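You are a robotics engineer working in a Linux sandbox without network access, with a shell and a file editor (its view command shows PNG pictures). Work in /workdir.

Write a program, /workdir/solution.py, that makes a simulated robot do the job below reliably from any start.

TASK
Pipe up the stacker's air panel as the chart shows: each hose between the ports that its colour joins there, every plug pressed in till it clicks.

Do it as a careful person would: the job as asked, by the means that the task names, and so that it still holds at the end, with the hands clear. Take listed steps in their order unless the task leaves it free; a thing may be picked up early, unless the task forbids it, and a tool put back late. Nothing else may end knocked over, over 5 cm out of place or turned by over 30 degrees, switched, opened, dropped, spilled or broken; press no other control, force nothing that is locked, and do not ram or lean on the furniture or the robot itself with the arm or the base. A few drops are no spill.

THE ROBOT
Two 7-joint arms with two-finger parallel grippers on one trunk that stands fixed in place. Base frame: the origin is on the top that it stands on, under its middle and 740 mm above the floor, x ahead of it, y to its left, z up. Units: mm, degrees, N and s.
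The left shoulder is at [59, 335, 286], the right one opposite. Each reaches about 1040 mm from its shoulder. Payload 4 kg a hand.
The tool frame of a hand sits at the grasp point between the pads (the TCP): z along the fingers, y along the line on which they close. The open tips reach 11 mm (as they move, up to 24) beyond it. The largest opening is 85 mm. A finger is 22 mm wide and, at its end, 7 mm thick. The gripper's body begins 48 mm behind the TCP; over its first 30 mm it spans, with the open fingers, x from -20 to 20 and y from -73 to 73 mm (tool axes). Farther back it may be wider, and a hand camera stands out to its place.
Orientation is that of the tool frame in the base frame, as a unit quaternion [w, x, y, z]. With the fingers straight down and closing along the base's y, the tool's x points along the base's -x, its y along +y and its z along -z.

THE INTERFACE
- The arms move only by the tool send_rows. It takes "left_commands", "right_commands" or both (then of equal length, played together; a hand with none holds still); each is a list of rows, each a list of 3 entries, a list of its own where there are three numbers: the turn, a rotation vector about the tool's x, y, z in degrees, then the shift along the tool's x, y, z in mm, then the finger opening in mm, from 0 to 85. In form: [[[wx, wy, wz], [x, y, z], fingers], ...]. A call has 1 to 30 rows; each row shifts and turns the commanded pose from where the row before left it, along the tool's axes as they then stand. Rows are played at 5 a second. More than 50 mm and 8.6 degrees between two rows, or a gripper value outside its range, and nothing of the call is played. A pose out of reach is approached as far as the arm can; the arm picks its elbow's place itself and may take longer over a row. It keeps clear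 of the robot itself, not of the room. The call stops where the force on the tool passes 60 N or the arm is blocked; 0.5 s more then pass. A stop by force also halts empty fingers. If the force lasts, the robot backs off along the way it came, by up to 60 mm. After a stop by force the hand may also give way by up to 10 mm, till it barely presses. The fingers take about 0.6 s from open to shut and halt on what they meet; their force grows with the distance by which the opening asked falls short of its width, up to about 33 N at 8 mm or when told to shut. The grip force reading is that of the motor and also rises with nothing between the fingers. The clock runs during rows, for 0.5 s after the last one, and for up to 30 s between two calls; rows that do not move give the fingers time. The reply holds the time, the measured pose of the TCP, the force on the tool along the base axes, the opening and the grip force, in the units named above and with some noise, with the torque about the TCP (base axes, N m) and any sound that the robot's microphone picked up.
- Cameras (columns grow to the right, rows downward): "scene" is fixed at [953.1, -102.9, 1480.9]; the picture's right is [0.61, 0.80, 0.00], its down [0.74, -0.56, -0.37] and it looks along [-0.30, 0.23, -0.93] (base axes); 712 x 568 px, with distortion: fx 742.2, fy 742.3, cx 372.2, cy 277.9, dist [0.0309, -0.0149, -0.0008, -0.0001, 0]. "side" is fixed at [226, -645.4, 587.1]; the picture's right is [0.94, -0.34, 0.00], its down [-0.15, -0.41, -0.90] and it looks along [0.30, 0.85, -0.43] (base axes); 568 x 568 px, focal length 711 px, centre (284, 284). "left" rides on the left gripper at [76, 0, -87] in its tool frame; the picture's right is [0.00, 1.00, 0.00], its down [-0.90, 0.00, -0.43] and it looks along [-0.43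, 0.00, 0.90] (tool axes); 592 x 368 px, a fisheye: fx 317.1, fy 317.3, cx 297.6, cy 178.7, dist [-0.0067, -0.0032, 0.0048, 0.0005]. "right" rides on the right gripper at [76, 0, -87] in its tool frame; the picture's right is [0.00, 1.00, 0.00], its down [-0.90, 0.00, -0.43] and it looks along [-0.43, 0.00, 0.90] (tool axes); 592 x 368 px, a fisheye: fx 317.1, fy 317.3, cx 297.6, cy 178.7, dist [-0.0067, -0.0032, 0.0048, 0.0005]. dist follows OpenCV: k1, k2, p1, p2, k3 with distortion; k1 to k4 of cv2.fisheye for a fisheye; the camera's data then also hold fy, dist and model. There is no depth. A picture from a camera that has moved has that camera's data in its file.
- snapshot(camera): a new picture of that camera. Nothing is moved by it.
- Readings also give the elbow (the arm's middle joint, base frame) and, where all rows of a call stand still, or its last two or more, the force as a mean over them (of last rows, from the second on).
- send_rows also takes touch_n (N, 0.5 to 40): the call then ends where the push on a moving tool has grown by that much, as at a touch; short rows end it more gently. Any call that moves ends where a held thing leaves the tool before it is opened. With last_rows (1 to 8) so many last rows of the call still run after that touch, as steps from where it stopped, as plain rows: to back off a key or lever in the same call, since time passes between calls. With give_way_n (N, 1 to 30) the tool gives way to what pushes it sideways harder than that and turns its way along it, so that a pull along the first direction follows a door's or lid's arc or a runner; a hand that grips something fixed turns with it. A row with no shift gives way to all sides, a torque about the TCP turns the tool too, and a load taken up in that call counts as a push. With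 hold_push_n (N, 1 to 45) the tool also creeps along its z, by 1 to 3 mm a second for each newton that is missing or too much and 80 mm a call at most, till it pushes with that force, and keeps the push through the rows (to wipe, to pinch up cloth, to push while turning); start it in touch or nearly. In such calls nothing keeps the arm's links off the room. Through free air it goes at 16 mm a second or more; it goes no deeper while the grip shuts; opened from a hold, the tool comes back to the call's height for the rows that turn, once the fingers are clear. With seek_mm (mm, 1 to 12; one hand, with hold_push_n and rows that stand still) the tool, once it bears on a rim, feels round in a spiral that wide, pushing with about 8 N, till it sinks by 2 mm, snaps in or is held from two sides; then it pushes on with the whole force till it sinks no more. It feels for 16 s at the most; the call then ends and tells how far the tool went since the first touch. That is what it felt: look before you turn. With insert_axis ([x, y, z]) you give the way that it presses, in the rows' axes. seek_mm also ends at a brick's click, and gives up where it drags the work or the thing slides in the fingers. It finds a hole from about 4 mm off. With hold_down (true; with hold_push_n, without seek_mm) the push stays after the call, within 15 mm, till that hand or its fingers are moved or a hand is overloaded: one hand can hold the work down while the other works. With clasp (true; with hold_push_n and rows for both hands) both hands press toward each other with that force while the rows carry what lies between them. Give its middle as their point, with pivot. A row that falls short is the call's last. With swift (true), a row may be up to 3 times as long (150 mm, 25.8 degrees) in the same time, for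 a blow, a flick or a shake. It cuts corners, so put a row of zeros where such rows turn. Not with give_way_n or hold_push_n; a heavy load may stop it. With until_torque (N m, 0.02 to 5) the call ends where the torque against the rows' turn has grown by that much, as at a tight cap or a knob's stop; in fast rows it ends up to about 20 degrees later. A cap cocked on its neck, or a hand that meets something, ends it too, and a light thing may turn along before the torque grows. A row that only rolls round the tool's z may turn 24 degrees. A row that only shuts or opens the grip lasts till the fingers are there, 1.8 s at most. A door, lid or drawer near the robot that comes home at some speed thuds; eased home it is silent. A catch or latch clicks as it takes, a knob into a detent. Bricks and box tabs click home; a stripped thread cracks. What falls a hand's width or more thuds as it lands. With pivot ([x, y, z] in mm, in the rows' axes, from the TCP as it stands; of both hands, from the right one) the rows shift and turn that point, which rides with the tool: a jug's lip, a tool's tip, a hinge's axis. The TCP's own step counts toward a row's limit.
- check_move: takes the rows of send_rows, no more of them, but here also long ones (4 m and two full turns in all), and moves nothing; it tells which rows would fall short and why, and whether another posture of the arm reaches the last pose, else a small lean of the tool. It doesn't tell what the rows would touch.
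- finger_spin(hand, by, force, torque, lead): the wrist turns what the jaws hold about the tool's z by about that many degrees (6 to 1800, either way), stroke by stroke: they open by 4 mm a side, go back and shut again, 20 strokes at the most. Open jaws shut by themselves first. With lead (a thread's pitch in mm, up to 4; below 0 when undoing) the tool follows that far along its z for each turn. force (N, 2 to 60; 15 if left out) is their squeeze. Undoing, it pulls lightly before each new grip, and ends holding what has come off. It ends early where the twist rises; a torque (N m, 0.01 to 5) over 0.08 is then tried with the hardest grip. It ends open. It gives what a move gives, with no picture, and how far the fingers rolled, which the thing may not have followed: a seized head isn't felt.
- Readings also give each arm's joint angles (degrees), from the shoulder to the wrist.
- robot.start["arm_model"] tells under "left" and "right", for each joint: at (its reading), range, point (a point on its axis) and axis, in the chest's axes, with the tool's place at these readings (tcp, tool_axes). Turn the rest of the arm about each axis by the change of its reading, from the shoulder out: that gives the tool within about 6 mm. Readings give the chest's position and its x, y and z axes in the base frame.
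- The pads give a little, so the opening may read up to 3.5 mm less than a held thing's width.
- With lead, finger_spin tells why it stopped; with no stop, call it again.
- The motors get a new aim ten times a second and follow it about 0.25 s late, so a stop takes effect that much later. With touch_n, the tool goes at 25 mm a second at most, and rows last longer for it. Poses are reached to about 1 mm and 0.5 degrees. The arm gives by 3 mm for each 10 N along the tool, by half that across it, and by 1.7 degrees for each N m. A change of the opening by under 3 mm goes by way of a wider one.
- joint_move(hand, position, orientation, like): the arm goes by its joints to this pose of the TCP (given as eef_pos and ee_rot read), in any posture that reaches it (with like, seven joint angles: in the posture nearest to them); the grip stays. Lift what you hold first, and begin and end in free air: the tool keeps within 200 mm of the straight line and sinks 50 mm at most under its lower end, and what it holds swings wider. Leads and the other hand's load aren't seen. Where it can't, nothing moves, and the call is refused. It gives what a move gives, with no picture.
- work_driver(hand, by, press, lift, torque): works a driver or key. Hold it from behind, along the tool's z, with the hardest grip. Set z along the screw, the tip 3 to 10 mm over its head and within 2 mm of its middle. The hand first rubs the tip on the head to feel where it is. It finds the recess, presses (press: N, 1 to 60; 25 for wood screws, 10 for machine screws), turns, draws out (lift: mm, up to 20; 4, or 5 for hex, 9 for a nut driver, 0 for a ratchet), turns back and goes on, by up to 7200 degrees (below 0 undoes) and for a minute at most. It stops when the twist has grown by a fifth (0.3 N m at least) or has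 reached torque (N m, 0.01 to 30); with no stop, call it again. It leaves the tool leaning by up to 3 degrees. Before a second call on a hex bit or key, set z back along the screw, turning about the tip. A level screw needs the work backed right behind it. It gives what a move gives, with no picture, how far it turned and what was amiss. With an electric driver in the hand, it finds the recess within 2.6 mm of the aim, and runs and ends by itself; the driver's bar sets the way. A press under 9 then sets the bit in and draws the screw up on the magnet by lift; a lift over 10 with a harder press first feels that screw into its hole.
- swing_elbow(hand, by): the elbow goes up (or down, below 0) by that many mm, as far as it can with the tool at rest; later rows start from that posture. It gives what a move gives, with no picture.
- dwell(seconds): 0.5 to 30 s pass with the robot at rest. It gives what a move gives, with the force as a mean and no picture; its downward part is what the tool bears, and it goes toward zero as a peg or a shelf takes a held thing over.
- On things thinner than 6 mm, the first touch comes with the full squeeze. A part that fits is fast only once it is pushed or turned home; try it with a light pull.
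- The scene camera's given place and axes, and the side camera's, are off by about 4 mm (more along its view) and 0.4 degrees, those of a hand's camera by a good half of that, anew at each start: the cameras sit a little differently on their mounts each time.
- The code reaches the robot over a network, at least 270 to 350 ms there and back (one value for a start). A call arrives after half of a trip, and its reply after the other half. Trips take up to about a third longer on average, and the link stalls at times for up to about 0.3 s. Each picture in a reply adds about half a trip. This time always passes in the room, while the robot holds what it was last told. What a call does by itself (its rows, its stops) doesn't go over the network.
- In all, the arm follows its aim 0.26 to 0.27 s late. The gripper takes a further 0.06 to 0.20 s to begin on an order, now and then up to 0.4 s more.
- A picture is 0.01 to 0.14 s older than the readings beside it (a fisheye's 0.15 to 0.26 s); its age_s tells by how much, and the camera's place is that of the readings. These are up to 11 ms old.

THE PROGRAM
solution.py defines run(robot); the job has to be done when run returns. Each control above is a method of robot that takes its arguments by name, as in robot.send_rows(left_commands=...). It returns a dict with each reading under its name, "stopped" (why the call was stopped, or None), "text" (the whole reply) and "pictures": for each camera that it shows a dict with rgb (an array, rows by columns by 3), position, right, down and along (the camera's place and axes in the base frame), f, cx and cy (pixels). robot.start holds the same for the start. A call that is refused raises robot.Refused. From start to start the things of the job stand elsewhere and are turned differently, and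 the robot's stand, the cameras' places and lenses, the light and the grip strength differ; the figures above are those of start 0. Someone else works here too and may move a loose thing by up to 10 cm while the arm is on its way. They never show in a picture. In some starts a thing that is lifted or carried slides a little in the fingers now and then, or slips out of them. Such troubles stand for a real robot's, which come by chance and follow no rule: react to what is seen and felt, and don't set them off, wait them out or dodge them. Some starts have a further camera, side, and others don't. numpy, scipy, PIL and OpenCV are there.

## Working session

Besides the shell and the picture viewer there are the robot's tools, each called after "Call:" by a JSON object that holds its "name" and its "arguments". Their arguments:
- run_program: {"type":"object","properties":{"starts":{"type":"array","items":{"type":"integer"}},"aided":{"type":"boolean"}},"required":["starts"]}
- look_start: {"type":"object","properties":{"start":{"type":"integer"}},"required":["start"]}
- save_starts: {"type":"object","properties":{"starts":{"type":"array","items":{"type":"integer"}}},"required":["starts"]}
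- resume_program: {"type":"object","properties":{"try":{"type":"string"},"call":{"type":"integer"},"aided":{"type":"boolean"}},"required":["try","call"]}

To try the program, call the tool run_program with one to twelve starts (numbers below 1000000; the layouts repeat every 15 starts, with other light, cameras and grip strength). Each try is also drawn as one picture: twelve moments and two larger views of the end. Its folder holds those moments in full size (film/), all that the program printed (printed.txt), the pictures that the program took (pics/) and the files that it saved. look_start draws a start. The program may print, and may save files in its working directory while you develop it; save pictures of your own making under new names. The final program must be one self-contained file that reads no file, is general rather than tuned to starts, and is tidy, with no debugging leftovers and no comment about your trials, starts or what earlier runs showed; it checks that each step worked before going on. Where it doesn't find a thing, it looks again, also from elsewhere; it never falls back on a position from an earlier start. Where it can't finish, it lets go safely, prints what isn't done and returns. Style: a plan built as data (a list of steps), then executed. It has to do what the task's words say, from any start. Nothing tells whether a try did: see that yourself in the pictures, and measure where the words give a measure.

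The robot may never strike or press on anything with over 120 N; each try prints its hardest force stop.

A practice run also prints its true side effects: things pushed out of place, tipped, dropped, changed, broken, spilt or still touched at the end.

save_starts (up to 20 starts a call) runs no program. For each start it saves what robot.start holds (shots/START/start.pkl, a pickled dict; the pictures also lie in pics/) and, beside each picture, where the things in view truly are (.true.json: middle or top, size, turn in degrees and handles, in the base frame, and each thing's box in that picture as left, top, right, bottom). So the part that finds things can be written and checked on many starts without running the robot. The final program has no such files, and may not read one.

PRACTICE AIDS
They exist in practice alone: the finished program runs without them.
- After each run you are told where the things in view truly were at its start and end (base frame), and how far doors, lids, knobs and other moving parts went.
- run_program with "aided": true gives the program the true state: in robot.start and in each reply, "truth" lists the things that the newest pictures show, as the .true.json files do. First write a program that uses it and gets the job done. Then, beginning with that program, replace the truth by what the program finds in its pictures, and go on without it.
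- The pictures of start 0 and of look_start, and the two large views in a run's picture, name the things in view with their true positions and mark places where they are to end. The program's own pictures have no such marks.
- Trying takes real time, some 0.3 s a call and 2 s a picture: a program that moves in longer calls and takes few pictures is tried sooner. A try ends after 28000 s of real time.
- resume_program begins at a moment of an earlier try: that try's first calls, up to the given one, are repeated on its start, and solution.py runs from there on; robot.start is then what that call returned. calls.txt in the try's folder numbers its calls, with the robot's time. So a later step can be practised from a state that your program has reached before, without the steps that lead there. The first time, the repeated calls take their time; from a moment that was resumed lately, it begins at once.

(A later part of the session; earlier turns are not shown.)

```bash
cd /workdir/dev; sed -n 252,412p src/70_plan.py
```

```text
        """By first port: the costs of seating the first plug, of taking, carrying and seating the second, and of waiting.

        They are kept while the hoses in the way stay as they are.
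        """
        key = (hose.colour, len(self.shunned), *(cloud.arches.tobytes() for cloud in clouds))
        if key not in self.kept:
            self.kept[key] = {}
            for a, b in itertools.permutations(self.room.seated(hose.colour, port) for port in hose.ports):
                places = a.middle[:2] + ARCH_SPAN * heading(ROLLS)[:, None, :2]
                waiting = [25 * shortfall(norm(places - cloud.arches[:, :2]).min(-1), 130) for cloud in clouds]
                self.kept[key][a.port] = (
                    self.holds(a, Hose(a.colour, [a]), clouds), self.landed_costs(a, clouds), self.carry_costs(a, b, clouds),
                    self.holds(b, Hose(a.colour, [a, b]), clouds), np.array(waiting))

    def prospects(self, tables, present, coming):
        """By first port: the costs of the seating by (hand, tilt, roll), and of all the rest by where the other plug lands.

        Of what is in the way in the tables, some is present all along and some comes between the two plugs.
        """
        result = {}
        for port, (first, *rest, waiting) in tables.items():
            take, carry, second = (np.tensordot([1, *np.add(present, coming)], table, 1) for table in rest)
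            finish = (take[..., None] + carry + second[:, :, None]).min((1, 2, 3, 4)).clip(0, 100)
            result[port] = (np.tensordot([1, *present], first, 1),
                            at_angles(finish, ROLLS) + self.landing_costs(port) + np.dot(coming, waiting))
        return result

    def outlook(self, hose):
        """A hose's prospects as things stand now."""
        port, inner = self.pauses.get(hose.colour, (None, None))
        if inner is None:
            return self.prospects(self.tables(hose, [self.pilot.cloud]), [1], [0])
        prospects = self.prospects(self.tables(hose, [self.pilot.cloud, self.arch(inner)]), [1, 0], [0, 1])
        return {name: (first + 25 * (name != port), finish) for name, (first, finish) in prospects.items()}

    @staticmethod
    def seating_costs(prospects):
        """The cost of the whole hose by (first port, bend, hand, tilt, roll) of the first seating."""
        return np.array([[first + at_angles(finish, ROLLS + bend) for bend in BENDS] for first, finish in prospects.values()])

    def pick_costs(self, hose):
        """The cost of picking a loose hose up, by (plug, bend, hand, tilt), and the best rolls by (plug, hand, tilt)."""
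        costs, rolls = np.full((len(hose.plugs), 2, len(HANDS), len(TILTS)), BLOCKED), []
        for cost, plug in zip(costs, hose.plugs):
            holds = self.holds(plug, hose, [self.room.cloud(hose.colour)]).sum(0) + 20 * ramp(plug.match, 0.65, 0.4)
            cost[hose.side(plug)] = holds.min(-1)
            rolls.append(ROLLS[holds.argmin(-1)])
        return costs, rolls

    def burden_costs(self, hose, gone=()):
        """What the hoses that lie on it add to these costs, but for those that are gone by then."""
        return np.reshape([TANGLE_COST * self.room.burden(hose, plug, gone) for plug in hose.plugs], (-1, 1, 1, 1))

    def order(self):
        """The order in which the hoses are least in each other's way, as pairs of a colour and the plugs then seated.

        Of two hoses that cross, one may wait with its first plug seated till the other is in.
        """
        hoses = self.room.hoses
        self.pilot.take_stock()
        arches = {colour: self.arch(colour) for colour in hoses}
        crossing = [(a, b) for a, b in itertools.permutations(hoses, 2) if arches[a].hurdle(*map(self.room.port, hoses[b].ports))]
        things, tables, picks = {}, {}, {}
        for colour, hose in hoses.items():
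            things[colour] = {other: arches[other] for other in hoses if other != colour} | {
                port: self.half_arch(a, port) for a, b in crossing if b == colour for port in hoses[a].ports}
            tables[colour] = self.tables(hose, things[colour].values())
            picks[colour] = np.minimum(self.pick_costs(hose)[0], STAGING_COST + BLOCKED * (TILTS > TILTS[PICK_TILTS - 1]))

        def costs(colour, present, coming=()):
            prospects = self.prospects(tables[colour], *([int(name in names) for name in things[colour]] for names in (present, coming)))
            pick = (picks[colour] + self.burden_costs(hoses[colour], present)).min(0, initial=100)
            return dict(zip(prospects, (self.seating_costs(prospects) + pick[..., None]).min((1, 2, 3, 4))))

        @functools.cache
        def rest(done):
            turns = [(min(costs(colour, done).values()), [(colour, 2)], {}) for colour in hoses if colour not in done]
            turns += [(cost + min(costs(b, done | {port}).values()) + PAUSE_COST, [(a, 1), (b, 2), (a, 2)], {a: (port, b)})
                      for a, b in crossing if not done & {a, b} for port, cost in costs(a, done, [b]).items()]
            plans = [(cost + after[0], steps + after[1], pauses | after[2]) for cost, steps, pauses in turns
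                     for after in [rest(done | {colour for colour, _ in steps})]]
            return min(plans, key=lambda plan: plan[0], default=(0, [], {}))

        _, steps, self.pauses = rest(frozenset())
        return steps

    def complete(self, option):
        """Adds to a handling the postures from which the arm can do all of it, and the least cost of these."""
        hand, pilot, arm = option.hand, self.pilot, self.rig.arms[option.hand]
        tool = option.start * option.grip
        q = arm.postures(Pose.joined([tool]))[1]
        if not len(q):
            option.cost = BLOCKED
            return option
        if option.bend is not None:
            option.way, costs = self.lift_off(option, q)
        else:
            end, costs = pilot.trace(hand, q, [tool] + [pose * option.grip for pose in option.way])
            leaving = self.ways_out(hand, end, option.way[-1] * option.grip, pilot.cloud)[1]
            costs += leaving.reshape(-1, len(q)).min(0) / 2
        stands, coming, tools = self.ways_out(hand, q, tool, self.room.cloud())
        option.stands = stands, np.resize(costs, len(coming)) + coming / 2 + BLOCKED * (coming >= BLOCKED), tools
        option.cost += (option.stands[1] + 0.2 * pilot.travel_time(hand, option.stands[0])).min()
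        return option

    def flight_costs(self, work, q, arrivals, costs):
        """An estimate for flying a hanging hose from each of these postures to the best of those that have these costs."""
        costs = np.abs(q[:, None] - arrivals).max(-1) / 40 + costs
        nearest = np.argsort(costs)[:, :4]
        if not nearest.size:
            return np.full(len(q), BLOCKED)
        passed = self.rig.arms[work.hand].chain(line(q[:, None], arrivals[nearest], 9)[1:-1])[2]
        return (np.take_along_axis(costs, nearest, 1) + 6 * self.drape_cost(work, passed).max(0)).min(-1)

    def lift_off(self, work, q):
        """The best way up for a hose that is to be flown elsewhere, and the costs of it and of the flight from each of these postures."""
        arrivals, (tops, costs) = self.over(work)[:2], self.hoists(work, work.start, False)
        ways = [([], np.full(len(q), BLOCKED))]
        for i, in cheapest(costs, 6):
            way = [work.start.shifted(20 * UP), tops[i]]
            end, strains = self.pilot.trace(work.hand, q, [pose * work.grip for pose in [work.start, *way]])
            ways.append((way, costs[i] + strains + self.flight_costs(work, end, *arrivals)))
        return min(ways, key=lambda found: found[1].min())

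    def ways_out(self, hand, q, tool, cloud):
        """The postures out in the open to which these lead in a straight line, their costs and tool poses."""
        exits = list(self.pilot.exits(hand, tool, cloud))
        traced = [self.pilot.trace(hand, q, [tool, end]) for end, _ in exits]
        return (np.concatenate([ends for ends, _ in traced]),
                np.concatenate([strain + cost for (_, strain), (_, cost) in zip(traced, exits)]),
                Pose.joined([end for end, _ in exits for _ in q]))

    def over(self, work, end=None):
        """The postures from which a hanging hose can come straight down to its end or this one, their costs and tool poses."""
        end = end or work.end
        q = self.rig.arms[work.hand].postures(Pose.joined([end * work.grip]))[1]
        if work.port:
            tops = end.shifted(np.array([[150], [220], [300], [370]]) * UP)
            costs = np.array([6, 0, 0, 0]) + 4 * self.load_cost(work, tops * work.grip)
        else:
            tops, costs = self.hoists(work, end, True)
        found = [(q[:0], np.zeros(0), (tops * work.grip)[:0])]
        for i, in cheapest(costs, 5 if len(q) else 0):
            postures, strains = self.pilot.trace(work.hand, q, [end * work.grip, tops[i] * work.grip])
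            found.append((postures, strains + costs[i], Pose.joined([tops[i] * work.grip] * len(q))))
        postures, costs, tools = zip(*found)
        return np.concatenate(postures), np.concatenate(costs), Pose.joined(tools)

    def best(self, options, most):
        """The cheapest of the first few handlings once their postures are worked out, or None."""
        best = None
        for tried, option in enumerate(options):
            limit = BLOCKED if best is None else best.cost
            if best is not None and tried >= most:
                break
            if option.cost < limit - 1 and self.complete(option).cost < limit:
                best = option
        return best

    def first_plug(self, hose, fussy):
```

```bash
cd /workdir/dev; cat src/65_route.py src/30_room.py
```

```text
# ---------------------------------------------------------------- getting about

BLOCKED = 1000.0  # costs are in seconds' worth; this one means that it can't be done
CLEAR = 15.0  # the clearance from the hoses beyond which the hand may move without feeling its way
LEAST_SPARE = 14.0  # of an arm's reach
CLUTTER_HEIGHT = 80.0  # left free for whatever lies about outside the work area


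class Pilot:
    """Moves one arm at a time through the room without hitting anything."""

    def __init__(self, rig, room):
        self.rig, self.room = rig, room

    def take_stock(self, hand=None, carried=None):
        """Makes obstacles of the robot, of the other arm if a hand is named, and of all hoses not carried."""
        capsules = [(0 * UP, 900 * UP, 28), (np.array([-60.0, 0, 60]), 60 * UP, 70)]
        for arm in self.rig.arms.values():
            capsules += [(arm.shoulder * [1, 1, 0], arm.shoulder - 60 * UP, 48),
                         (arm.shoulder - 40 * UP, arm.shoulder, 72)]
        if hand is not None:
            places, _, tool = self.rig.arms[other_hand(hand)].chain(self.rig.joints(other_hand(hand)))
            capsules += [(places[1], places[3], 100), (places[3], places[5], 100), (places[5], tool.p, 130)]
        self.room.robot, self.cloud = capsules, self.room.cloud(carried)

    def link_gaps(self, hand, q):
        """How near the arm's links come to hard things, the links' centres and the tool's pose."""
        arm = self.rig.arms[hand]
        links, root, tool = arm.links(q)
        hard = (np.minimum(self.room.far_gap(links), links[..., 2] - 70) - arm.LINK_RADII).min(-1)
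        own = np.min([norm(tool.backed(back).p[..., None, :] - links[..., :2, :]).min(-1) for back in (0, 100, 200)], 0)
        if self.room.chart is not None:
            hard = np.minimum(hard, 8 + 3 * (self.room.chart_gap(root).min(-1) - arm.ROOT_RADIUS))
        return np.minimum(hard, own - 150), links, tool

    def posture_cost(self, hand, q, hoses=True):
        """The cost of working in these postures."""
        arm = self.rig.arms[hand]
        hard, links, _ = self.link_gaps(hand, q)
        margin = arm.margin(q)
        cost = 5 * shortfall(margin, 28) + 6 * shortfall(hard, 50) + BLOCKED * ((hard < 8) | (margin < 3))
        return cost + (2 * self.cloud.cost(links, arm.LINK_RADII, 25) if hoses else 0)

    def trace(self, hand, q, poses):
        """Follows the straight way through the poses from each posture: where it ends, and its worst cost."""
        way, cost = steps_through(poses, 35, 12), np.zeros(len(q))
        for goal in (way[i] for i in range(len(way.p))):
            q, reached = self.rig.arms[hand].follow(q, goal)
            cost = np.maximum(cost, self.posture_cost(hand, q) + BLOCKED * ~reached)
        return q, cost

    def _hazard(self, hand, q, load=None):
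        """For postures on the way: the gap to hard things and a cost for coming near hoses."""
        hard, links, tool = self.link_gaps(hand, q)
        spheres = hand_spheres(max(self.rig.width(hand), 16))
        points = tool.points(spheres[:, :3])
        clutter = CLUTTER_HEIGHT * ramp(self.room.outside(tool.p), 20, 120)[..., None]
        gaps = np.min([self.room.bench_gap(points), self.room.far_gap(points), points[..., 2] - clutter], 0) - spheres[:, 3]
        soft = np.maximum(self.cloud.cost(points, spheres[:, 3], 35), self.cloud.cost(links, Arm.LINK_RADII, 35))
        soft += snag_cost(self.cloud.clearance(tool) - CLEAR - 6) + 0.4 * ramp(tool.R[..., 2, 2], -0.15, 0.2)
        return np.minimum(hard, gaps.min(-1)), soft + (0 if load is None else load(tool))

    def _rate(self, hand, routes, load):
        """The cost of routes that go by the joints from posture to posture; where the wrist bends over, the elbow may stray."""
        legs = np.diff(routes, axis=1)
        seconds = np.abs(legs).max(-1) / 19
        share = np.linspace(0, 1, int(np.clip(3 * seconds.max(), 8, 24)))[:, None]
        hard, soft = self._hazard(hand, routes[:, :-1, None] + share * legs[:, :, None], load)
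        least = np.minimum(18, np.minimum(hard[:, 0, 0], hard[:, -1, -1]) - 3)
        cost = (1.3 + seconds * (1 + (8 * soft + 6 * shortfall(hard, 50)).mean(-1))).sum(-1) + 10 * soft.max((1, 2))
        by_mast = ramp(norm(self.rig.arms[hand].chain(routes)[0][..., 3, :2]), 270, 200)
        bent_over = (routes[:, :-1, 5] * routes[:, 1:, 5] < 0) * (1.5 + 12 * np.maximum(by_mast[:, :-1], by_mast[:, 1:]))
        return cost + bent_over.sum(-1) + BLOCKED * (hard.min((1, 2)) < least)

    def _detours(self, hand, start, end):
        """Sets of routes that go up and over, and then ever wider at random."""
        arm = self.rig.arms[hand]
        share, lift = grid([0, 0.25, 0.5, 0.75, 1], [50, 110, 180, 260])
        via = start + share[:, None] * (end - start)
        tools = arm.chain(via)[2]
        inward = unit((arm.shoulder - tools.p) * [1, 1, 0]) * ramp(norm(tools.p - arm.shoulder), 600, 900)[:, None]
        for part in (0.35, 0.7, 1.0):
            via = arm.follow(via, tools.shifted(part * lift[:, None] * (UP + 0.6 * inward)))[0]
        yield via[:, None]
        first, second = grid(np.arange(8), np.arange(12, 20))
        yield np.stack([via[first], via[second]], 1)
        for stops, spread in ((1, 15), (2, 15), (2, 30), (3, 35)):
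            shares = np.sort(RNG.beta(*[(2, 0.6, 0.8)[stops - 1]] * 2, (40, stops)), axis=1)[..., None]
            scatter = spread * RNG.standard_normal((40, stops, 7)) * [0.5, 0.3, 0.5, 0.6, 1, 1, 1]
            via = start + shares * (end - start) + scatter
            via[..., 1] -= np.sign(via[..., 1]) * RNG.uniform(5, 35, (40, 1))
            yield via

    def route(self, hand, start, end, load=None):
        """The cheapest way found between two postures: its cost and the postures to pass."""
        arm = self.rig.arms[hand]
        best = np.array([start, end])
        best_cost = self._rate(hand, best[None], load)[0]
        for effort, via in enumerate(self._detours(hand, start, end)):
            if best_cost < np.abs(end - start).max() / 19 + 5 + 3 * effort:
                break
            via = np.clip(via, np.maximum(arm.low + 6, [-999, -999, -999, 22, -999, -999, -999]), arm.high - 6)
            via[..., 5] = np.copysign(np.maximum(np.abs(via[..., 5]), 12), via[..., 5])
            routes = np.concatenate([np.tile(start, (len(via), 1, 1)), via, np.tile(end, (len(via), 1, 1))], 1)
            costs = self._rate(hand, routes, load)
            if costs.min() < best_cost:
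                best, best_cost = routes[costs.argmin()], costs.min()
        return best_cost, best

    def _legs(self, hand, start, end):
        """Splits a move by the joints into parts in which the tool strays little."""
        places = self.rig.arms[hand].chain(line(start, end, 15))[2].p
        strays = capsule_gap(places, places[0], places[-1] + 1e-3, 0).max()
        sinks = min(places[0, 2], places[-1, 2]) - places[:, 2].min()
        if strays < 150 and sinks < 35:
            return [end]
        middle = Arm.between(start, end)
        return self._legs(hand, start, middle) + self._legs(hand, middle, end)

    def travel_time(self, hand, q):
        return np.abs(q - self.rig.joints(hand)).max(-1) / 19

    def _choose(self, hand, postures, costs, load):
        """The index of the posture for which its own cost and that of the way there are least, and that way."""
        start = self.rig.joints(hand)
        floor = costs + self.travel_time(hand, postures)
        index = np.argsort(floor)[:min(24, np.sum(costs < BLOCKED))]
        if not len(index):
            raise Unreachable(f"the {hand} arm can't get there")
        direct = self._rate(hand, np.stack([np.tile(start, (len(index), 1)), postures[index]], 1), load)
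        best = (BLOCKED, None, None)
        for i in index[np.argsort(floor[index] + np.minimum(direct / 4, 12))][:5]:
            if best[0] > floor[i] + 8:
                cost, way = self.route(hand, start, postures[i], load)
                best = min(best, (cost + costs[i], i, way), key=lambda found: found[0])
        if best[0] >= BLOCKED:
            raise Unreachable(f"no free way for the {hand} arm")
        return best[1:]

    def travel(self, hand, postures, costs, goals=None, load=None):
        """Goes to the best of these postures, anew from where the arm is whenever it strays from the way."""
        if load is None and self.cloud.clearance(self.rig.pose(hand)) < 0:
            self.back_off(hand)
        for _ in range(4):
            i, way = self._choose(hand, postures, costs, load)
            *stops, end = (q for a, b in itertools.pairwise(way) for q in self._legs(hand, a, b))
            if all(self._leg(hand, q) for q in stops) and self._leg(hand, end, goals and goals[i]):
                return
        raise Setback(f"the {hand} arm doesn't keep to its way")

    def _leg(self, hand, q, goal=None):
        """One move by the joints; if something stops it, the arm goes back rather than pull at it."""
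        start = self.rig.joints(hand)
        try:
            return self.rig.swing(hand, q, goal)
        except Setback:
            with contextlib.suppress(Setback):
                self.rig.swing(hand, start)
            if self.rig.opening[hand] > 0:
                self.back_off(hand)
            raise

    def exits(self, hand, tool, cloud):
        """Straight ways from between the hoses out into the open: where each ends, and its cost."""
        back, ahead = -tool.R[:, 2], tool.R[:, 0]
        for cost, way in ((0, back), (0.7, back + 0.6 * ahead), (1.5, back + 1.5 * UP), (3, UP), (5, UP - 0.3 * back)):
            poses = tool.shifted(np.arange(10, 251, 20)[:, None] * unit(way))
            clearance = cloud.clearance(poses)
            in_reach = self.rig.arms[hand].spare(poses) > LEAST_SPARE + 3
            last = 3 + np.where(in_reach, np.minimum(clearance, CLEAR), -np.inf)[3:].argmax()
            cost += snag_cost(clearance[1:last + 1].min()) + 4 * shortfall(clearance[last], CLEAR) + last / 6
            yield poses[last], cost + BLOCKED * (unit(way)[2] < 0.2)

    def back_off(self, hand):
        """Feels the open hand's way out into the open, trying another way where it meets something."""
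        tool, q = self.rig.pose(hand), self.rig.joints(hand)
        self.take_stock(hand)
        rated = []
        for goal, cost in self.exits(hand, tool, self.cloud):
            end, strain = self.trace(hand, q[None], [tool, goal])
            rated.append((cost + strain[0] + 20 * shortfall(self._hazard(hand, end)[0][0], 20), goal))
        for _, goal in sorted(rated, key=lambda found: found[0])[:4]:
            self.rig.move(hand, goal, mm=10, touch_n=7)
            if norm(self.rig.pose(hand).p - goal.p) < 15:
                return
            self.rig.move(hand, tool.toward(self.rig.pose(hand), 0.25), mm=10, touch_n=10)

    def stand_at(self, hand, tools, costs=0.0):
        """Takes the empty hand to the handiest of these poses that is well clear of everything."""
        self.take_stock(hand)
        costs = costs + BLOCKED * (self.cloud.clearance(tools) < CLEAR)
        index, q = self.rig.arms[hand].postures(tools, 10)
        if not len(q):
            raise Unreachable(f"the {hand} arm can't get there")
        costs = costs[index] + 3 * shortfall(self.rig.arms[hand].margin(q), 30)
        keep = np.argsort(costs + self.travel_time(hand, q))[:400]
        hard, soft = self._hazard(hand, q[keep])
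        self.travel(hand, q[keep], costs[keep] + 40 * soft + 6 * shortfall(hard, 60) + BLOCKED * (hard < 22))

    def aim(self, hand, target, distances, elevations, azimuths=range(0, 360, 30), rate=None):
        """Points the hand's camera at the target, from the handiest of these sides."""
        distance, elevation, azimuth, roll = grid(distances, elevations, azimuths, np.arange(0, 360, 45))
        out = heading(azimuth) * np.cos(np.radians(elevation))[:, None] + UP * np.sin(np.radians(elevation))[:, None]
        eyes = Pose(target + distance[:, None] * out, frame(-out, heading(azimuth + 90)) @ spin(UP, roll))
        tools = eyes * Pose(HAND_EYE, frame(HAND_GAZE, [0, 1, 0])).inverse()
        tools = tools[(tools.R[:, 2, 2] < -0.25) & (tools.p[:, 2] > 60)]
        self.stand_at(hand, tools, 0.0 if rate is None else rate(tools))

    def park(self, hand):
        """Takes the hand up and out on its own side, away from the panel and the other arm."""
        shoulder = self.rig.arms[hand].shoulder
        outward, height, twist = grid(np.arange(10, 71, 15), [400, 480, 560], np.arange(0, 360, 60))
        tools = Pose(shoulder * [1, 1, 0] + 430 * heading(np.sign(shoulder[1]) * outward) + height[:, None] * UP,
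                     frame(-UP, heading(twist)))
        beside_panel = shoulder[1] * self.room.panel.p[1] > 0
        self.stand_at(hand, tools, np.abs(outward - (55 if beside_panel else 25)) / 6 + np.abs(height - 480) / 100)


# ---------------------------------------------------------------- hoses, and what must not be hit

@dataclass(eq=False)
class Plug:
    """A plug by the middle of its sleeve and its axis toward the nipple."""
    colour: str
    middle: np.ndarray
    axis: np.ndarray
    match: float = 0.0      # how well it explains the pictures, about 1 at best
    port: str = None        # where it is seated
    tugged: bool = False    # whether a pull may have unlatched it there
    views: list = ()        # the hand pictures that it was measured in, the newest last
    misfit: float = 0.0     # of its edges in these
    agreed: bool = False    # whether each of them bears it out
    flat: bool = False      # whether it was measured as lying flat

    def at(self, along):
        return self.middle + np.multiply.outer(along, self.axis)

    @property
    def root(self):
        """Where the hose leaves it."""
        return self.at(-ROOT_LENGTH)

    @property
    def lying(self):
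        return abs(self.axis[2]) < 0.6

    def frames(self, rolls):
        """Poses with z toward the nipple: x is up at roll 0 if it lies, or at that compass angle if it stands."""
        R = frame(self.axis, UP if self.lying else [1, 0, 0]) @ spin(UP, -np.asarray(rolls, float))
        return Pose(np.broadcast_to(self.middle, R.shape[:-1]), R)


GUESSED = 0.5       # the match of a plug that is only expected to be somewhere
CLEAR_MATCH = 0.62  # and that of one that isn't in doubt


def apart(plugs, gap=14.0):
    """These plugs without those that are about where an earlier one is."""
    kept = []
    for plug in plugs:
        if all(norm(plug.middle - other.middle) > gap for other in kept):
            kept.append(plug)
    return kept


def evenly(points, count=HOSE_POINTS):
    """So many points at even steps along the line through these."""
    along = np.append(0, np.cumsum(norm(np.diff(points, axis=0))))
    return np.stack([np.interp(np.linspace(0, along[-1], count), along, values) for values in points.T], -1)


def usual_curve(a, b):
    """Points along a hose from plug a to plug b, as it lies or stands if nothing is in its way."""
    t = np.linspace(0, 1, HOSE_POINTS)[:, None]
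    near, far = 3 * t * (1 - t) ** 2, 3 * t * t * (1 - t)
    chord, rise = ((1 - t) ** 3 + near) * a.root + (far + t ** 3) * b.root, -near * a.axis - far * b.axis
    handle = 200.0
    for _ in range(4):
        handle = np.clip(handle + (HOSE_LENGTH - norm(np.diff(chord + handle * rise, axis=0)).sum()) / 1.4, 20, 300)
    curve = evenly(np.maximum(chord + handle * rise, [-np.inf, -np.inf, HOSE_RADIUS]))
    if a.port and not b.port:
        span = (b.middle - a.middle) * [1, 1, 0]
        arch = a.middle + evenly(HALF_ARCH) @ [unit(span), UP]
        off = b.root - arch[-1]
        arch += t ** 2 * off * [1, 1, 0] + off[2] * (ramp(t, 0.05, 0.5) * UP - 0.9 * np.sin(np.pi * t) ** 2 * unit(span))
        curve += ramp(norm(span), 170, 110) * ramp(-b.axis[2], 0.2, 0.6) * ramp(t, 1, 0.85) * (arch - curve)
    return curve


def hang(frames, bend):
    """Points along a hose that hangs free from a plug in these frames, down to the other plug's nipple."""
    tail = -frames.R[..., 2]
    tilt = (angle_between(tail, UP) / 90).clip(0, 1.25)[..., None, None]
    toward = unit((tail + 0.16 * frames.R @ heading(-bend)) * [1, 1, 0])
    return frames.p[..., None, :] + (HANGS[0] + tilt * (HANGS[1] - HANGS[0])) @ np.stack([toward, UP + 0 * toward], -2)


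@dataclass
class Hose:
    colour: str
    plugs: list = field(default_factory=list)
    ports: list = ()         # those that it is to join
    path: np.ndarray = None  # along which it was last seen to run
    under: list = ()         # the colours of the hoses that lie on it, each with the place

    @classmethod
    def laid(cls, colour, place, side):
        """As it lies by itself with a plug in this frame, turning to this side."""
        middles = place.points([(0, 0, 0), (0, (1 - 2 * side) * HAIRPIN_WIDTH, 0)])
        return cls(colour, [Plug(colour, middle, place.R[:, 2], GUESSED) for middle in middles])

    @property
    def seated(self):
        return [plug for plug in self.plugs if plug.port]

    @property
    def loose(self):
        return [plug for plug in self.plugs if not plug.port]

    @property
    def fitted(self):
        return sum(not plug.tugged for plug in self.seated) == 2

    @property
    def traced(self):
        """The path from its first plug, moved along with the plugs; None if these have moved too far from it."""
        shares = np.linspace(1, 0, HOSE_POINTS)[:, None] ** 3
        for path in () if self.path is None or not self.loose + self.seated[1:] else (self.path, self.path[::-1]):
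            moves = [plug.root - end for plug, end in zip(self.plugs, path[[0, -1]])]
            if norm(np.array(moves)).max() < 16:
                return path + sum(move * share for move, share in zip(moves, [shares, shares[::-1]]))
        return None

    def curve(self, start=None):
        """Points along it from this plug or its first; only up from its port if it has one and the other plug is unknown."""
        curve = self.traced
        if curve is None and len(self.plugs) == 2:
            curve = usual_curve(*self.plugs)
        elif curve is None:
            curve = self.seated[0].at(-np.arange(22, 180, 8)) if self.seated else np.zeros((0, 3))
        return curve[::-1] if start in self.plugs[1:] else curve

    def side(self, plug):
        """1 if the hose turns right as it leaves this lying plug, seen from the nipple and from above; else 0."""
        _, y, z = plug.frames(0).local(self.curve(plug)).T
        return int(y[:-1] @ z[1:] < y[1:] @ z[:-1])

    def straightened(self, plug, back):
        """Where a plug would be if the hose ran straight to it from that far behind its middle."""
        curve = self.curve(plug)
        if back < ROOT_LENGTH or len(curve) < HOSE_POINTS:
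            return plug
        i = round((back - ROOT_LENGTH) / HOSE_LENGTH * HOSE_POINTS)
        axis = unit((curve[i - 2] - curve[i + 2]) * [1, 1, curve[i - 2:i + 3, 2].max() > 16])
        return Plug(self.colour, curve[i - 1:i + 2].mean(0) + back * axis, axis, plug.match)

    def beads(self, but=None, back=0):
        """Rows of (x, y, z, stiffness, berth) that outline it, leaving out one plug and the hose round a place that far behind it.

        The berth is the room to leave round a hose that is plugged in, and below zero for other beads.
        """
        curve = self.curve(but)
        stiffness, kept, rows = np.ones(len(curve)), np.ones(len(curve), bool), []
        berth = np.full(len(curve), -1.0 if not self.seated else 0.0 if but else 20.0 if len(self.plugs) == 2 else 90.0)
        for plug in self.plugs:
            away = norm(curve - plug.middle)
            if plug is but:
                kept &= ROOT_LENGTH + np.arange(len(curve)) * HOSE_LENGTH / HOSE_POINTS > 60 + back
                continue
            firm = 8.0 if plug.port else 3.0
            along, angle = grid([-19, -10, -3, 4, 11], np.arange(0, 360, 60))
            ring = (heading(angle) * np.where(along < -SLEEVE_HALF, 2, 5)[:, None]) @ plug.frames(0).R.T
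            rows.append(np.hstack([plug.at(along) + ring, np.tile([firm, -1.0], (len(ring), 1))]))
            stiffness = np.maximum(stiffness, firm * ramp(away, 75, 20))
            berth *= 0.3 + 0.7 * ramp(away, 40, 150)
            if self.seated and not but and plug.views and plug.match < CLEAR_MATCH:
                rows.append(Hose(self.colour, self.seated).beads())
        return np.concatenate(rows + [np.column_stack([curve, stiffness, berth])[kept], np.zeros((0, 5))])


class Cloud:
    """Beads as thick as a hose, and the cost of coming near them."""

    def __init__(self, *beads):
        self.beads = np.concatenate([[[0, 0, -1e3, 0, 0]], *beads])
        self.tree = cKDTree(self.beads[:, :3])
        self.arches = np.float32(self.beads[self.beads[:, 4] >= 0][::2])

    def cost(self, points, radii, wanted):
        """For sets of spheres along the last axis: about 1 for a touch of a soft hose."""
        far = np.max(radii) + wanted + HOSE_RADIUS
        gap, index = np.full(points.shape[:-1], np.inf), np.zeros(points.shape[:-1], int)
        if len(self.beads) > 1:
            near = ((points > self.beads[1:, :3].min(0) - far) & (points < self.beads[1:, :3].max(0) + far)).all(-1)
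            gap[near], index[near] = self.tree.query(points[near], distance_upper_bound=far)
        return (self.beads[index % len(self.beads), 3] * shortfall(gap - radii - HOSE_RADIUS, wanted)).max(-1)

    def hurdle(self, a, b):
        """The height of the plugged-in hoses that stand across the line between two places."""
        flat = np.array([1, 1, 0])
        return self.arches[capsule_gap(self.arches[:, :3] * flat, a * flat, b * flat, 10) < 0, 2].max(initial=0)

    def clearance(self, tools):
        """How far the hand's hull stays outside the berths of the hoses that are plugged in."""
        normals = np.float32(HAND_HULL[:, :3] @ transposed(tools.R))
        offsets = np.float32(HAND_HULL[:, 3] - apply(normals, tools.p))
        return ((normals @ self.arches[:, :3].T + offsets[..., None]).max(-2) - self.arches[:, 4]).min(-1)


def snag_cost(clearance):
    """A hose that the hand only brushes slides off again; one that gets deep in may catch and pull its plugs out."""
    return np.maximum(0, -clearance / 16) ** 3


def shortfall(gap, wanted):
    """Zero for a gap as wide as wanted, one for a touch, and more beyond."""
    return np.maximum(0, 1 - gap / wanted) ** 2


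def capsule_gap(points, a, b, radius):
    share = np.clip((points - a) @ (b - a) / ((b - a) @ (b - a)), 0, 1)
    return norm(points - a - share[..., None] * (b - a)) - radius


class Room:
    """All that is known of the surroundings, with distances to it."""

    def __init__(self):
        self.panel = None
        self.chart = None
        self.hoses = {colour: Hose(colour) for colour in COLOURS}
        self.robot = []  # capsules of the mast, the arms' feet and the resting arm
        self.area = None  # the hull round the panel and the hoses: the bench is free of other things there

    def claim(self, points):
        """Adds these places to the work area."""
        known = [] if self.area is None else [self.area.points[self.area.vertices]]
        self.area = ConvexHull(np.concatenate(known + [np.reshape(points, (-1, 3))[:, :2]]))

    def outside(self, points):
        """How far these places are outside the work area."""
        if self.area is None:
            return np.full(points.shape[:-1], np.inf)
        return (points[..., :2] @ self.area.equations[:, :2].T + self.area.equations[:, 2]).max(-1)

    def port(self, name):
        return self.panel.points(PORTS[name])

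    def seated(self, colour, port):
        """The plug as it sits in this port."""
        return Plug(colour, self.port(port) + SLEEVE_HALF * UP, -UP, 1.0, port)

    def cloud(self, but=None):
        """All hoses but the one of this colour."""
        return Cloud(*(hose.beads() for hose in self.hoses.values() if hose.colour != but))

    def burden(self, hose, plug, gone=()):
        """From 0 to 1, the risk that others come along if a hose is lifted by this plug: it hooks one that it passes under, then over."""
        curve, risks = hose.curve(plug), [0.0]
        for other in (self.hoses[colour] for colour in dict(hose.under) if len(curve) and colour not in gone):
            under, over = ([norm(curve - place).argmin() / HOSE_POINTS for colour, place in lower.under if colour == upper.colour]
                           for lower, upper in ((hose, other), (other, hose)))
            risks.append(1.0 if min(under) + 0.04 < max(over, default=0) else 0.15 + 0.6 * ramp(min(under), 0.6, 0.3))
        return max(risks)

    def edge_gap(self, points):
        """How far these places are inside the bench's front edge."""
        return self.panel.local(points)[..., 1] - BENCH_EDGE

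    def may_hold_plug(self, points):
        """Whether these places are on or over the bench, within reach and not inside anything."""
        inside = (self.edge_gap(points) > -40) & (self.panel.local(points)[..., :2].max(-1) < WALL_DISTANCE)
        free = (self.bench_gap(points + 8 * UP) > 4) & (self.chart is None or self.chart_gap(points) > 0)
        return inside & free & (norm(points) < 1200)

    def bench_gap(self, points):
        """Distances to the bench top and the panel."""
        gap = points[..., 2].copy()
        if self.panel is not None:
            near = (gap < 130) & (norm(points[..., :2] - self.panel.points(PANEL_MIDDLE)[:2]) < 300)
            x, y, z = self.panel.local(points[near]).astype(np.float32).T[..., None]
            b, ports = np.float32(PANEL_BLOCKS.T), np.float32(list(PORTS.values())).T
            flat = np.hypot(np.maximum(0, np.maximum(b[0] - x, x - b[1])), np.maximum(0, np.maximum(b[2] - y, y - b[3])))
            flat = np.hstack([flat, np.maximum(0, np.hypot(x - ports[0], y - ports[1]) - 9)])
            over = z - np.append(b[4], ports[2])
            gap[near] = np.minimum(gap[near], np.where(flat > 0, np.hypot(flat, np.maximum(over, 0)), over).min(-1))
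        return gap

    def ground(self, points):
        """The height of whatever is under a plug that stands at these places."""
        x, y, _ = np.moveaxis(self.panel.local(points), -1, 0)[..., None]
        b = PANEL_BLOCKS.T
        return (b[4] * ((x > b[0] - 4) & (x < b[1] + 4) & (y > b[2] - 4) & (y < b[3] + 4))).max(-1)

    def chart_gap(self, points):
        """Distances to the chart's easel; until it is found, to all places where it could stand."""
        if self.chart is not None:
            foot, half = self.chart, CHART_HALF_WIDTH
        else:
            foot, half = Pose(self.panel.points([0, 225, 0]), self.panel.R), 340
        x, y, z = np.moveaxis(foot.local(points), -1, 0)
        faces = np.stack([np.maximum(z * np.cos(CHART_SLOPE) - y * np.sin(CHART_SLOPE), z - CHART_HEIGHT),
                          np.abs(x) - half, y - CHART_DEPTH], -1)
        return norm(np.maximum(faces, 0)) + np.minimum(faces.max(-1), 0)

    def far_gap(self, points):
        """Distances to the things that are to be given a wide berth."""
        gaps = [capsule_gap(points, *capsule) for capsule in self.robot]
        if self.panel is not None:
            gaps += [self.chart_gap(points), WALL_DISTANCE - self.panel.local(points)[..., :2].max(-1)]
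        return np.min(gaps, 0)
```

```bash
cd /workdir/dev; cat src/75_watch.py src/05_things.py src/60_rig.py
```

```text
# ---------------------------------------------------------------- looking about

class Scout:
    """Keeps the room up to date with the cameras, using one hand at a time."""

    def __init__(self, rig, room, pilot):
        self.rig, self.room, self.pilot = rig, room, pilot
        self.survey = Survey(room, rig.mounts)
        self.hand, self.surveyed = "left", set()
        self.views = []          # the hands' latest pictures
        self.readings = None     # the robot's, at the newest of these
        self.scene_panel = None  # where the scene camera puts the panel

    def look(self):
        """What the hand's camera shows from where it is."""
        if self.readings is not self.rig.now or self.views[-1].mount is not self.rig.mounts[self.hand]:
            self.views, self.readings = self.views[-7:] + [self.rig.look(self.hand)], self.rig.now
        return self.views[-1]

    def look_at(self, target, *sides, **rate):
        self.pilot.aim(self.hand, target, *sides, **rate)
        return self.look()

    def look_anew(self, target, distances, elevations, old):
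        """Looks at a place from close by, past whatever could hide it, and from another side than in these pictures."""
        sights = [view.pose.p - target for view in old if view.shows(target) and norm(view.pose.p - target) < 400]

        def rate(tools):
            eyes = tools.points([HAND_EYE])[:, 0] - target
            lines = target + unit(eyes)[:, None] * np.arange(24, 130, 12)[:, None]
            hidden = (12 * shortfall(self.room.bench_gap(lines - 10 * UP).min(-1).clip(0), 5)
                      + 2 * self.room.cloud().cost(lines, 2, 8).clip(0, 4) + 12 * unit(eyes)[:, 2] * (min(elevations) < 45))
            return norm(eyes) / 30 + hidden + sum(25 * shortfall(angle_between(eyes, sight), 70) for sight in sights)

        return self.look_at(target, distances, elevations, rate=rate)

    def scene(self):
        """A picture of the scene camera, which is set right by where the panel has been found to be."""
        view = self.rig.look("scene")
        if self.scene_panel is not None:
            view.mount.correction = view.given.inverse() * self.room.panel * self.scene_panel.inverse() * view.given
        return view

    def use(self, hand):
        """Goes on with this hand, the other one out of its way."""
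        if hand != self.hand:
            self.pilot.park(self.hand)
            self.hand = hand
        if hand not in self.surveyed:
            self.survey_ports()

    # ---- the panel and the chart

    def find_panel(self):
        """With the scene camera; failing that, also with the hands' cameras while the arms stand elsewhere."""
        room = self.room
        room.panel = self.scene_panel = find_panel(self.rig.look("scene"))
        for hand, aside in itertools.product(HANDS, (0, -220, 220)):
            if room.panel is None:
                with contextlib.suppress(Unreachable):
                    self.pilot.stand_at(hand, self.rig.home[hand].shifted(np.array([[-40, aside, 60], [-120, aside, 90], [0, aside, 0]])))
                self.scene_panel = find_panel(self.rig.look("scene"))
                room.panel = self.scene_panel or find_panel(self.rig.look(hand))
        if room.panel is None:
            raise Setback("the panel isn't in view")
        room.claim(room.panel.points([(x, y, 0) for x in PANEL_BLOCKS[0, :2] for y in PANEL_BLOCKS[0, 2:4]]))
        self.hand = min(HANDS, key=lambda hand: norm(self.rig.arms[hand].shoulder - room.panel.p))
        self.pilot.park(other_hand(self.hand))

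    @staticmethod
    def unlike(views):
        """A cost for tool poses that are turned like those of these pictures."""
        return lambda tools: sum(8 * shortfall(norm(turn_of(view.tool.R.T @ tools.R)), 130) for view in views)

    def read_chart(self):
        """Finds the chart and learns from it which ports each colour joins."""
        room, colours = self.room, {}
        for attempt in range(6):
            target = room.panel.points([0, 350, 130]) if room.chart is None else room.chart.points([0, 70, 125])
            front = bearing(-room.panel.R[:, 1]) + np.array([-30, 0, 30])
            view = self.look_at(target, [360 + 25 * attempt], [45, 55], front, rate=self.unlike(self.views))
            chart = find_chart(view, norm(view.pose.p - target))
            if chart is not None:
                room.chart = chart
                colours.update(read_chart(view, chart))
            for colour, hose in room.hoses.items():
                hose.ports = [port for port in colours if colours[port] == colour]
            if all(len(hose.ports) == 2 for hose in room.hoses.values()):
                room.claim(room.chart.points([[-CHART_HALF_WIDTH, 0, 0], [CHART_HALF_WIDTH, 0, 0]]))
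                return
        raise Setback("the chart can't be read")

    def survey_ports(self):
        """Looks at the ports from several sides, to learn the panel's pose and how the hand's camera sits."""
        taken, count = [], 0
        for attempt in range(7):
            shift, distance = [(0, 270), (-70, 210), (70, 210)][attempt % 3]
            with contextlib.suppress(Unreachable):
                taken.append(self.look_at(self.room.panel.points(PANEL_MIDDLE + [shift, 0, 0]), distance + np.array([0, 60, 120]),
                                          [55, 70, 85], range(0, 360, 45), rate=self.unlike(taken)))
                count += self.survey.add(taken[-1], 7 if count else 14) >= 2
            if count >= 3:
                break
        if not count:
            raise Setback("the ports can't be made out")
        self.surveyed.add(self.hand)

    def gaping(self, view, plug):
        """Whether a picture shows the open mouth of the port in which this plug should sit."""
        mouth = self.room.port(plug.port)
        sight = view.pose.p - mouth
        return (view.shows(mouth + 9 * heading(np.arange(0, 360, 60))).all() and norm(sight) < 400
                and 0.3 < unit(sight)[2] < 0.87 and find_mouth(view, mouth, 2.0) is not None
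                and view.sample(view.layer(plug.colour), plug.at(np.arange(-9, 4))).mean() < 0.4)

    def check_ports(self):
        """Looks till each seated plug has been seen in its port, and notes those that are out or may be unlatched."""
        doubted, gone, views = [plug for hose in self.room.hoses.values() for plug in hose.seated], [], []
        pops, self.rig.pops = self.rig.pops, 0
        for attempt in range(8):
            if not doubted:
                break
            near = [plug.middle for plug in doubted if norm(plug.middle - doubted[attempt % len(doubted)].middle) < 210]
            with contextlib.suppress(Unreachable):
                views.append(view := self.look_anew(np.mean(near, 0), [270, 320, 370], [38, 50], views))
                gone += [plug for plug in doubted if self.gaping(view, plug)]
                doubted = [plug for plug in doubted if plug not in gone
                           and plug_match(view, plug.colour, plug.at(np.array([-1.0, 1.0])), np.array([-UP, -UP])).max() < 0.22]
        lost = gone + doubted
        for hose in self.room.hoses.values():
            for plug in hose.seated:
                plug.tugged |= pops > len(lost) or any(other in lost for other in hose.seated)
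            hose.plugs = [plug for plug in hose.plugs if plug not in lost]

    # ---- the hoses

    def find_hoses(self):
        """Notes where the hoses lie, with a look from above at those that lie close together."""
        room, scene, seen = self.room, self.scene(), []
        self.note_hoses(scene)
        for hose in room.hoses.values():
            curve = hose.curve()
            if len(curve) and room.cloud(hose.colour).cost(curve, HOSE_RADIUS, 15) > 0:
                if all(norm(curve.mean(0) - place) > 110 for place in seen):
                    seen.append(curve.mean(0))
                    with contextlib.suppress(Unreachable):
                        self.look_anew(seen[-1], [300, 340], [72, 86], ())
        if seen:
            self.note_hoses(scene)

    def note_hoses(self, scene):
        """Takes the hoses to lie where this picture and the hand's latest ones show them."""
        room = self.room
        for colour, hose in room.hoses.items():
            spotted = spot_lying(scene, colour, room.may_hold_plug, 4)
            for view in self.views:
                spotted += [settle([view], plug, room) for plug in spot_lying(view, colour, room.may_hold_plug) if plug.match > 0.35]
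            support = {plug: plug.match + 0.5 * sum(other.match ** 2 for other in spotted if norm(other.middle - plug.middle) < 14)
                       + 0.3 * bool(plug.views) for plug in spotted if plug.match > 0.42}
            hose.plugs = apart(sorted(support, key=support.get, reverse=True))[:2]
            self.trace_lying(hose, self.views + [scene])

    def trace_lying(self, hose, views):
        """Notes how a hose runs over the bench, and what lies on it."""
        trace_hose(views, hose)
        hose.under = crossings(views, hose, [other for other in self.room.hoses.values() if other is not hose and not other.seated])
        self.room.claim(hose.beads()[:, :3])

    def refresh(self, hose, dismissed=()):
        """Brings a hose's loose plugs up to date with what the hand sees, and returns those that it sees."""
        view, room = self.look(), self.room
        if any(view in plug.views for plug in hose.loose):
            return [plug for plug in hose.loose if view in plug.views]

        def allowed(points):
            free = [norm(points - plug.middle) > 18 for plug in [*hose.seated, *dismissed]]
            near = [norm(points - plug.middle) < 0.8 * HOSE_LENGTH for plug in hose.seated]
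            return np.all([room.may_hold_plug(points), points[..., 2] > -25, *free, *near], 0)

        fresh, known = spot(view, hose.colour, room, allowed), []
        for plug, anchor in itertools.product(fresh, hose.seated):
            plug.match *= 1 - 0.35 * ramp(norm(plug.middle - anchor.middle), 110, 200)
        for plug in hose.loose:
            if view.shows(plug.at(np.array([-10, 10]))).all() and norm(plug.middle - view.pose.p) < 420:
                plug = follow_up(view, plug, fresh, room) or replace(plug, match=0.6 * plug.match)
            known.append(plug)
        seen = distinct([plug for plug in known + fresh if view in plug.views and plug.match > 0.36], view)
        plugs = sorted(seen + [plug for plug in known if view not in plug.views and plug.match > 0.3], key=lambda plug: -plug.match)
        if hose.seated and len(self.views) > 1 and not any(map(certain, plugs[:1])):
            sought = seek(self.views[-5:], hose.seated[0], allowed)
            if sought and (certain(sought) or sought.match > max([0.5] + [plug.match - 0.15 for plug in plugs])):
                plugs.insert(0, sought)
        hose.plugs = apart(hose.seated + plugs)[:2]
        return [plug for plug in hose.loose if view in plug.views]

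    def leads(self, hose):
        """The places at which to seek a hose's loose plugs, the likeliest first."""
        room = self.room
        if hose.seated:
            anchor = hose.seated[0].middle
            for first in (0, 45):
                yield from [anchor] * 4 + list(anchor + 130 * heading(np.arange(first, 360, 90)) - 20 * UP)
            return
        for _ in range(2):
            plugs = apart(distinct(spot_lying(scene := self.scene(), hose.colour, room.may_hold_plug, 4), scene), 120)
            yield from (plug.middle for plug in plugs[:2] if plug.match > 0.4)
            yield room.panel.points(PANEL_MIDDLE)
            self.pilot.park(self.hand)
        x, y = grid([-330, 270, -30, -520, 440], [-50, 170, 350])
        places = room.panel.points(np.stack([x, y, 0 * x + SLEEVE_RADIUS], -1))
        yield from places[room.may_hold_plug(places) & (room.outside(places) < 150)]

    def locate(self, hose):
        """Looks till one of a hose's loose plugs is known for certain, and the other one if it is near."""
        leads, dismissed, looked, close_looks, looked_round = self.leads(hose), [], [], 0, False
        for _ in range(24):
            sure = [plug for plug in self.refresh(hose, dismissed) if certain(plug)]
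            if sure and (len(hose.seated + sure) == 2 or close_looks >= 2 or close_looks and all(p.flat for p in hose.loose)):
                if len(hose.plugs) == 1 and not looked_round:
                    looked_round = True
                    with contextlib.suppress(Unreachable):
                        self.look_anew(sure[0].at(-70), [370, 430], [60, 80], ())
                    continue
                return self.follow(hose)
            if close_looks >= 4:
                dismissed, hose.plugs, close_looks = dismissed[-2:] + hose.loose, hose.seated, 0
            looked = looked[-3:] + [self.look()]
            if hose.loose:
                plug, close_looks = hose.loose[0], close_looks + 1
                target = np.mean([p.middle for p in hose.loose if norm(p.middle - plug.middle) < 130], 0)
                sides = [170, 220, 280], [55, 75] if plug.lying else [30, 42, 55]
            else:
                target, sides = next(leads, None), ([280, 340], [32, 44, 56] if hose.seated else [60, 80])
                if target is None:
                    break
            with contextlib.suppress(Unreachable):
                self.look_anew(target, *sides, looked)
        raise Stuck(f"no loose {hose.colour} plug can be made out")

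    def follow(self, hose):
        """Traces a hose whose plugs are known, with more looks at one that is plugged in and doesn't stand as usual."""
        scene = self.scene()
        if not hose.seated:
            return self.trace_lying(hose, self.views[-4:] + [scene])
        trace_hose(self.views[-4:] + [scene], hose)
        if hose.loose[0].axis[2] > -0.8 or norm(hose.curve() - usual_curve(*hose.plugs)).max() > 30:
            for _ in range(2):
                with contextlib.suppress(Unreachable):
                    self.look_anew(hose.curve().mean(0), [340, 400], [40, 60, 80], self.views[-3:])
                trace_hose(self.views[-5:] + [scene], hose)

    def partner(self, colour, held, level):
        """The other plug of a hose that is held here, if the hand sees it beside that at about this height; else None."""
        def allowed(points):
            return (np.abs(norm((points - held)[..., :2]) - 95) < 65) & (np.abs(points[..., 2] - level) < 65)

        view = self.look()
        return (next((plug for plug in spot(view, colour, self.room, allowed) if plug.match > 0.45), None)
                or spot_upright(view, colour, held * [1, 1, 0] + level * UP))

    def hanging(self, colour, held):
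        """That plug once it has stopped swinging in the air, or None."""
        plug = None
        for look, wait in enumerate((3, 1, 1, 2, 2)):
            self.rig.call("dwell", seconds=wait)
            before, plug = plug, self.partner(colour, held, held[2] - 115)
            if look and (plug is before or plug and before and abs(wrap(bearing(plug.middle - held) - bearing(before.middle - held))) < 12):
                break
        return plug

# ---------------------------------------------------------------- the things of the job

# The panel's frame lies on the bench under port B: x runs along the valve row from
# P to D and y from that row toward the cylinders.  A port is given by its mouth.
PORTS = {
    "AIR": (-170.0, 0.0, 62.5), "P": (-90.0, 0.0, 48.5), "A": (-45.0, 0.0, 48.5), "B": (0.0, 0.0, 48.5),
    "C": (45.0, 0.0, 48.5), "D": (90.0, 0.0, 48.5), "IN": (-155.0, 150.0, 58.5), "OUT": (-65.0, 150.0, 58.5),
    "UP": (5.0, 150.0, 58.5), "DOWN": (95.0, 150.0, 58.5)}
BENCH_EDGE, WALL_DISTANCE = -165.0, 490.0  # the edge in front of the valve row; the walls behind and right of B
PANEL_MIDDLE = np.array([-35.0, 75.0, 45.0])
PANEL_BLOCKS = np.array([  # x from, x to, y from, y to, top
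    (-212, 142, -58, 208, 6), (-111, 111, -21, 21, 35), (-62, 92, 21, 75, 38), (-193, -151, -21, 73, 49),
    (-173, -55, 132, 168, 45), (-11, 107, 132, 168, 45), (-200, 134, 143, 157, 33)], float)

# The chart's frame lies on the bench under the middle of its lower edge, x to the right.
# Its dots are given to the right and up its leaning face.
CHART_DOTS = {
    "AIR": (-159, 70), "P": (-68, 70), "A": (-17, 70), "B": (34, 70), "C": (85, 70), "D": (136, 70),
    "IN": (-140, 216), "OUT": (-39, 216), "UP": (40, 216), "DOWN": (141, 216)}
CHART_HALF_WIDTH, CHART_DEPTH, CHART_HEIGHT, CHART_SLOPE = 210.0, 195.0, 266.0, np.radians(61)
CHART_FACE = np.array([[1, 0, 0], [0, np.cos(CHART_SLOPE), np.sin(CHART_SLOPE)]])

COLOURS = ("blue", "green", "yellow", "red", "black")

# A plug is given by the middle of its coloured sleeve and its axis toward the nipple.
SLEEVE_RADIUS, SLEEVE_HALF = 8.0, 13.0
NIPPLE_LENGTH, FERRULE_LENGTH = 12.0, 9.0
ROOT_LENGTH = SLEEVE_HALF + FERRULE_LENGTH
HOSE_RADIUS, HOSE_LENGTH, HOSE_POINTS = 3.0, 380.0, 48
HOSE_WEIGHT = 0.41

# A hose springs back into a hairpin.  Its shapes are given outward and upward from a plug's middle.
HAIRPIN_WIDTH = 48.0
ARCH_SPAN = 73.0  # how far beside a seated plug the hose sets its other plug down
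HALF_ARCH = np.array([(0, 22), (5, 54), (15, 85), (30, 114), (50, 141), (72, 165), (84, 172), (95, 166), (98, 150), (95, 135),
                      (88, 104), (80, 72), (76, 40), (75, -14)], float)
HANGS = np.array([  # from a plug that is held nipple down, and from one that is held level
    [(0, 22), (12, 58), (41, 81), (77, 93), (114, 101), (147, 86), (142, 50), (121, 19), (106, -16), (95, -52), (87, -89), (79, -135)],
    [(22, 0), (58, -10), (90, -31), (118, -55), (149, -75), (175, -100), (163, -130), (137, -156), (119, -188), (105, -223),
     (94, -260), (82, -305)]], float)


# ---------------------------------------------------------------- driving the robot

class Rig:
    """The robot's controls and its latest readings."""

    def __init__(self, robot):
        self.robot, self.now = robot, robot.start
        chest = Pose(np.array(self.now["chest position"]), np.array(self.now["chest axes"]).T)
        self.arms = {hand: Arm(self.now["arm_model"][hand], chest) for hand in HANDS}
        self.mounts = {hand: Mount([2.5, 2.5, 4.0, 0.3, 0.3, 0.3]) for hand in HANDS}
        self.mounts["scene"] = Mount([6.0] * 3 + [0.5] * 3)
        self.opening = {hand: 85.0 for hand in HANDS}
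        self.home = {hand: self.pose(hand) for hand in HANDS}
        self.snaps = self.pops = 0  # how often a plug was heard to latch, and to be pulled out

    def call(self, control, **arguments):
        try:
            self.now = getattr(self.robot, control)(**arguments)
        except self.robot.Refused as refusal:
            raise Refusal(f"{control} was refused: {refusal}") from refusal
        heard = str(self.now.get("heard", ""))
        self.snaps += "snap" in heard or "click" in heard
        self.pops += heard.count("pop")
        return self.now["stopped"]

    def pose(self, hand):
        w, x, y, z = self.now[hand + "_ee_rot"]
        return Pose(np.array(self.now[hand + "_eef_pos"]), Rotation.from_quat([x, y, z, w]).as_matrix())

    def joints(self, hand):
        return np.array(self.now[hand + "_joint angles"])

    def width(self, hand):
        return self.now[hand + "_grip_width"]

    def force(self, hand):
        return np.array(self.now.get(hand + "_mean force", self.now[hand + "_contact_force"]))

    def weigh(self, hand):
        """The weight that hangs from the fingers."""
        loads = []
        for _ in range(8):
            self.call("dwell", seconds=0.5)
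            loads.append(-self.force(hand)[2])
        return np.mean(loads)

    def look(self, camera):
        picture = self.robot.snapshot(camera=camera)["pictures"][camera]
        hand = (self.pose(camera), self.width(camera)) if camera in HANDS else ()
        return View(picture, self.mounts[camera], *hand)

    def move(self, hand, *goals, mm=25.0, degrees=6.0, opening=None, **options):
        """Takes the tool straight from goal to goal; returns why it was stopped, or None."""
        if opening is not None:
            self.opening[hand] = float(opening)
        way = steps_through([self.pose(hand), *goals], mm, degrees)
        steps = way[:-1].inverse() * way[1:]
        rows = [[w.tolist(), s.tolist(), self.opening[hand]] for w, s in zip(turn_of(steps.R), steps.p)]
        for first in range(0, len(rows), 30):
            stopped = self.call("send_rows", **{hand + "_commands": rows[first:first + 30]}, **options)
            if stopped:
                return stopped
        return "it fell short" if norm(self.pose(hand).p - goals[-1].p) > 12 else None

    def stay(self, hand, rows=1, opening=None, shift=(0, 0, 0), **options):
        """Rows that leave the tool where it is but for a small shift, to work the fingers or to press."""
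        if opening is not None:
            self.opening[hand] = float(opening)
        shifts = [(self.pose(hand).R.T @ shift).tolist()] + [[0, 0, 0]] * (rows - 1)
        return self.call("send_rows", **{hand + "_commands": [[[0, 0, 0], s, self.opening[hand]] for s in shifts]}, **options)

    def press(self, hand, push, seek=None):
        """Presses straight down, feeling round for a hole this far or else yielding to what pushes sideways."""
        options = {"seek_mm": seek} if seek else {"shift": 0.25 * self.force(hand).clip(-10, 10) * [1, 1, 0]}
        self.stay(hand, 4, hold_push_n=push, insert_axis=(self.pose(hand).R.T @ -UP).tolist(), **options)

    def swing(self, hand, q, goal=None, halvings=2):
        """Takes the arm by its joints to this posture, in parts or by rows if need be; tells whether it has it."""
        arm, start = self.arms[hand], self.joints(hand)
        goal = goal or arm.chain(q)[2]
        x, y, z, w = Rotation.from_matrix(goal.R).as_quat()
        try:
            stopped = self.call("joint_move", hand=hand, position=goal.p.tolist(), orientation=[w, x, y, z], like=q.tolist())
        except Refusal:
            span = np.abs(q - start).max()
            if halvings and span > 25:
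                return self.swing(hand, arm.between(start, q), None, halvings - 1) and self.swing(hand, q, goal, halvings - 1)
            tools = arm.chain(line(start, q, int(span / 8) + 2))[2]
            stopped = self.move(hand, *(tools[i] for i in range(1, len(tools.p) - 1)), goal)
        if stopped:
            raise Setback(f"the {hand} arm was stopped on its way: {stopped}")
        return np.abs(self.joints(hand) - q).max() < 20
```

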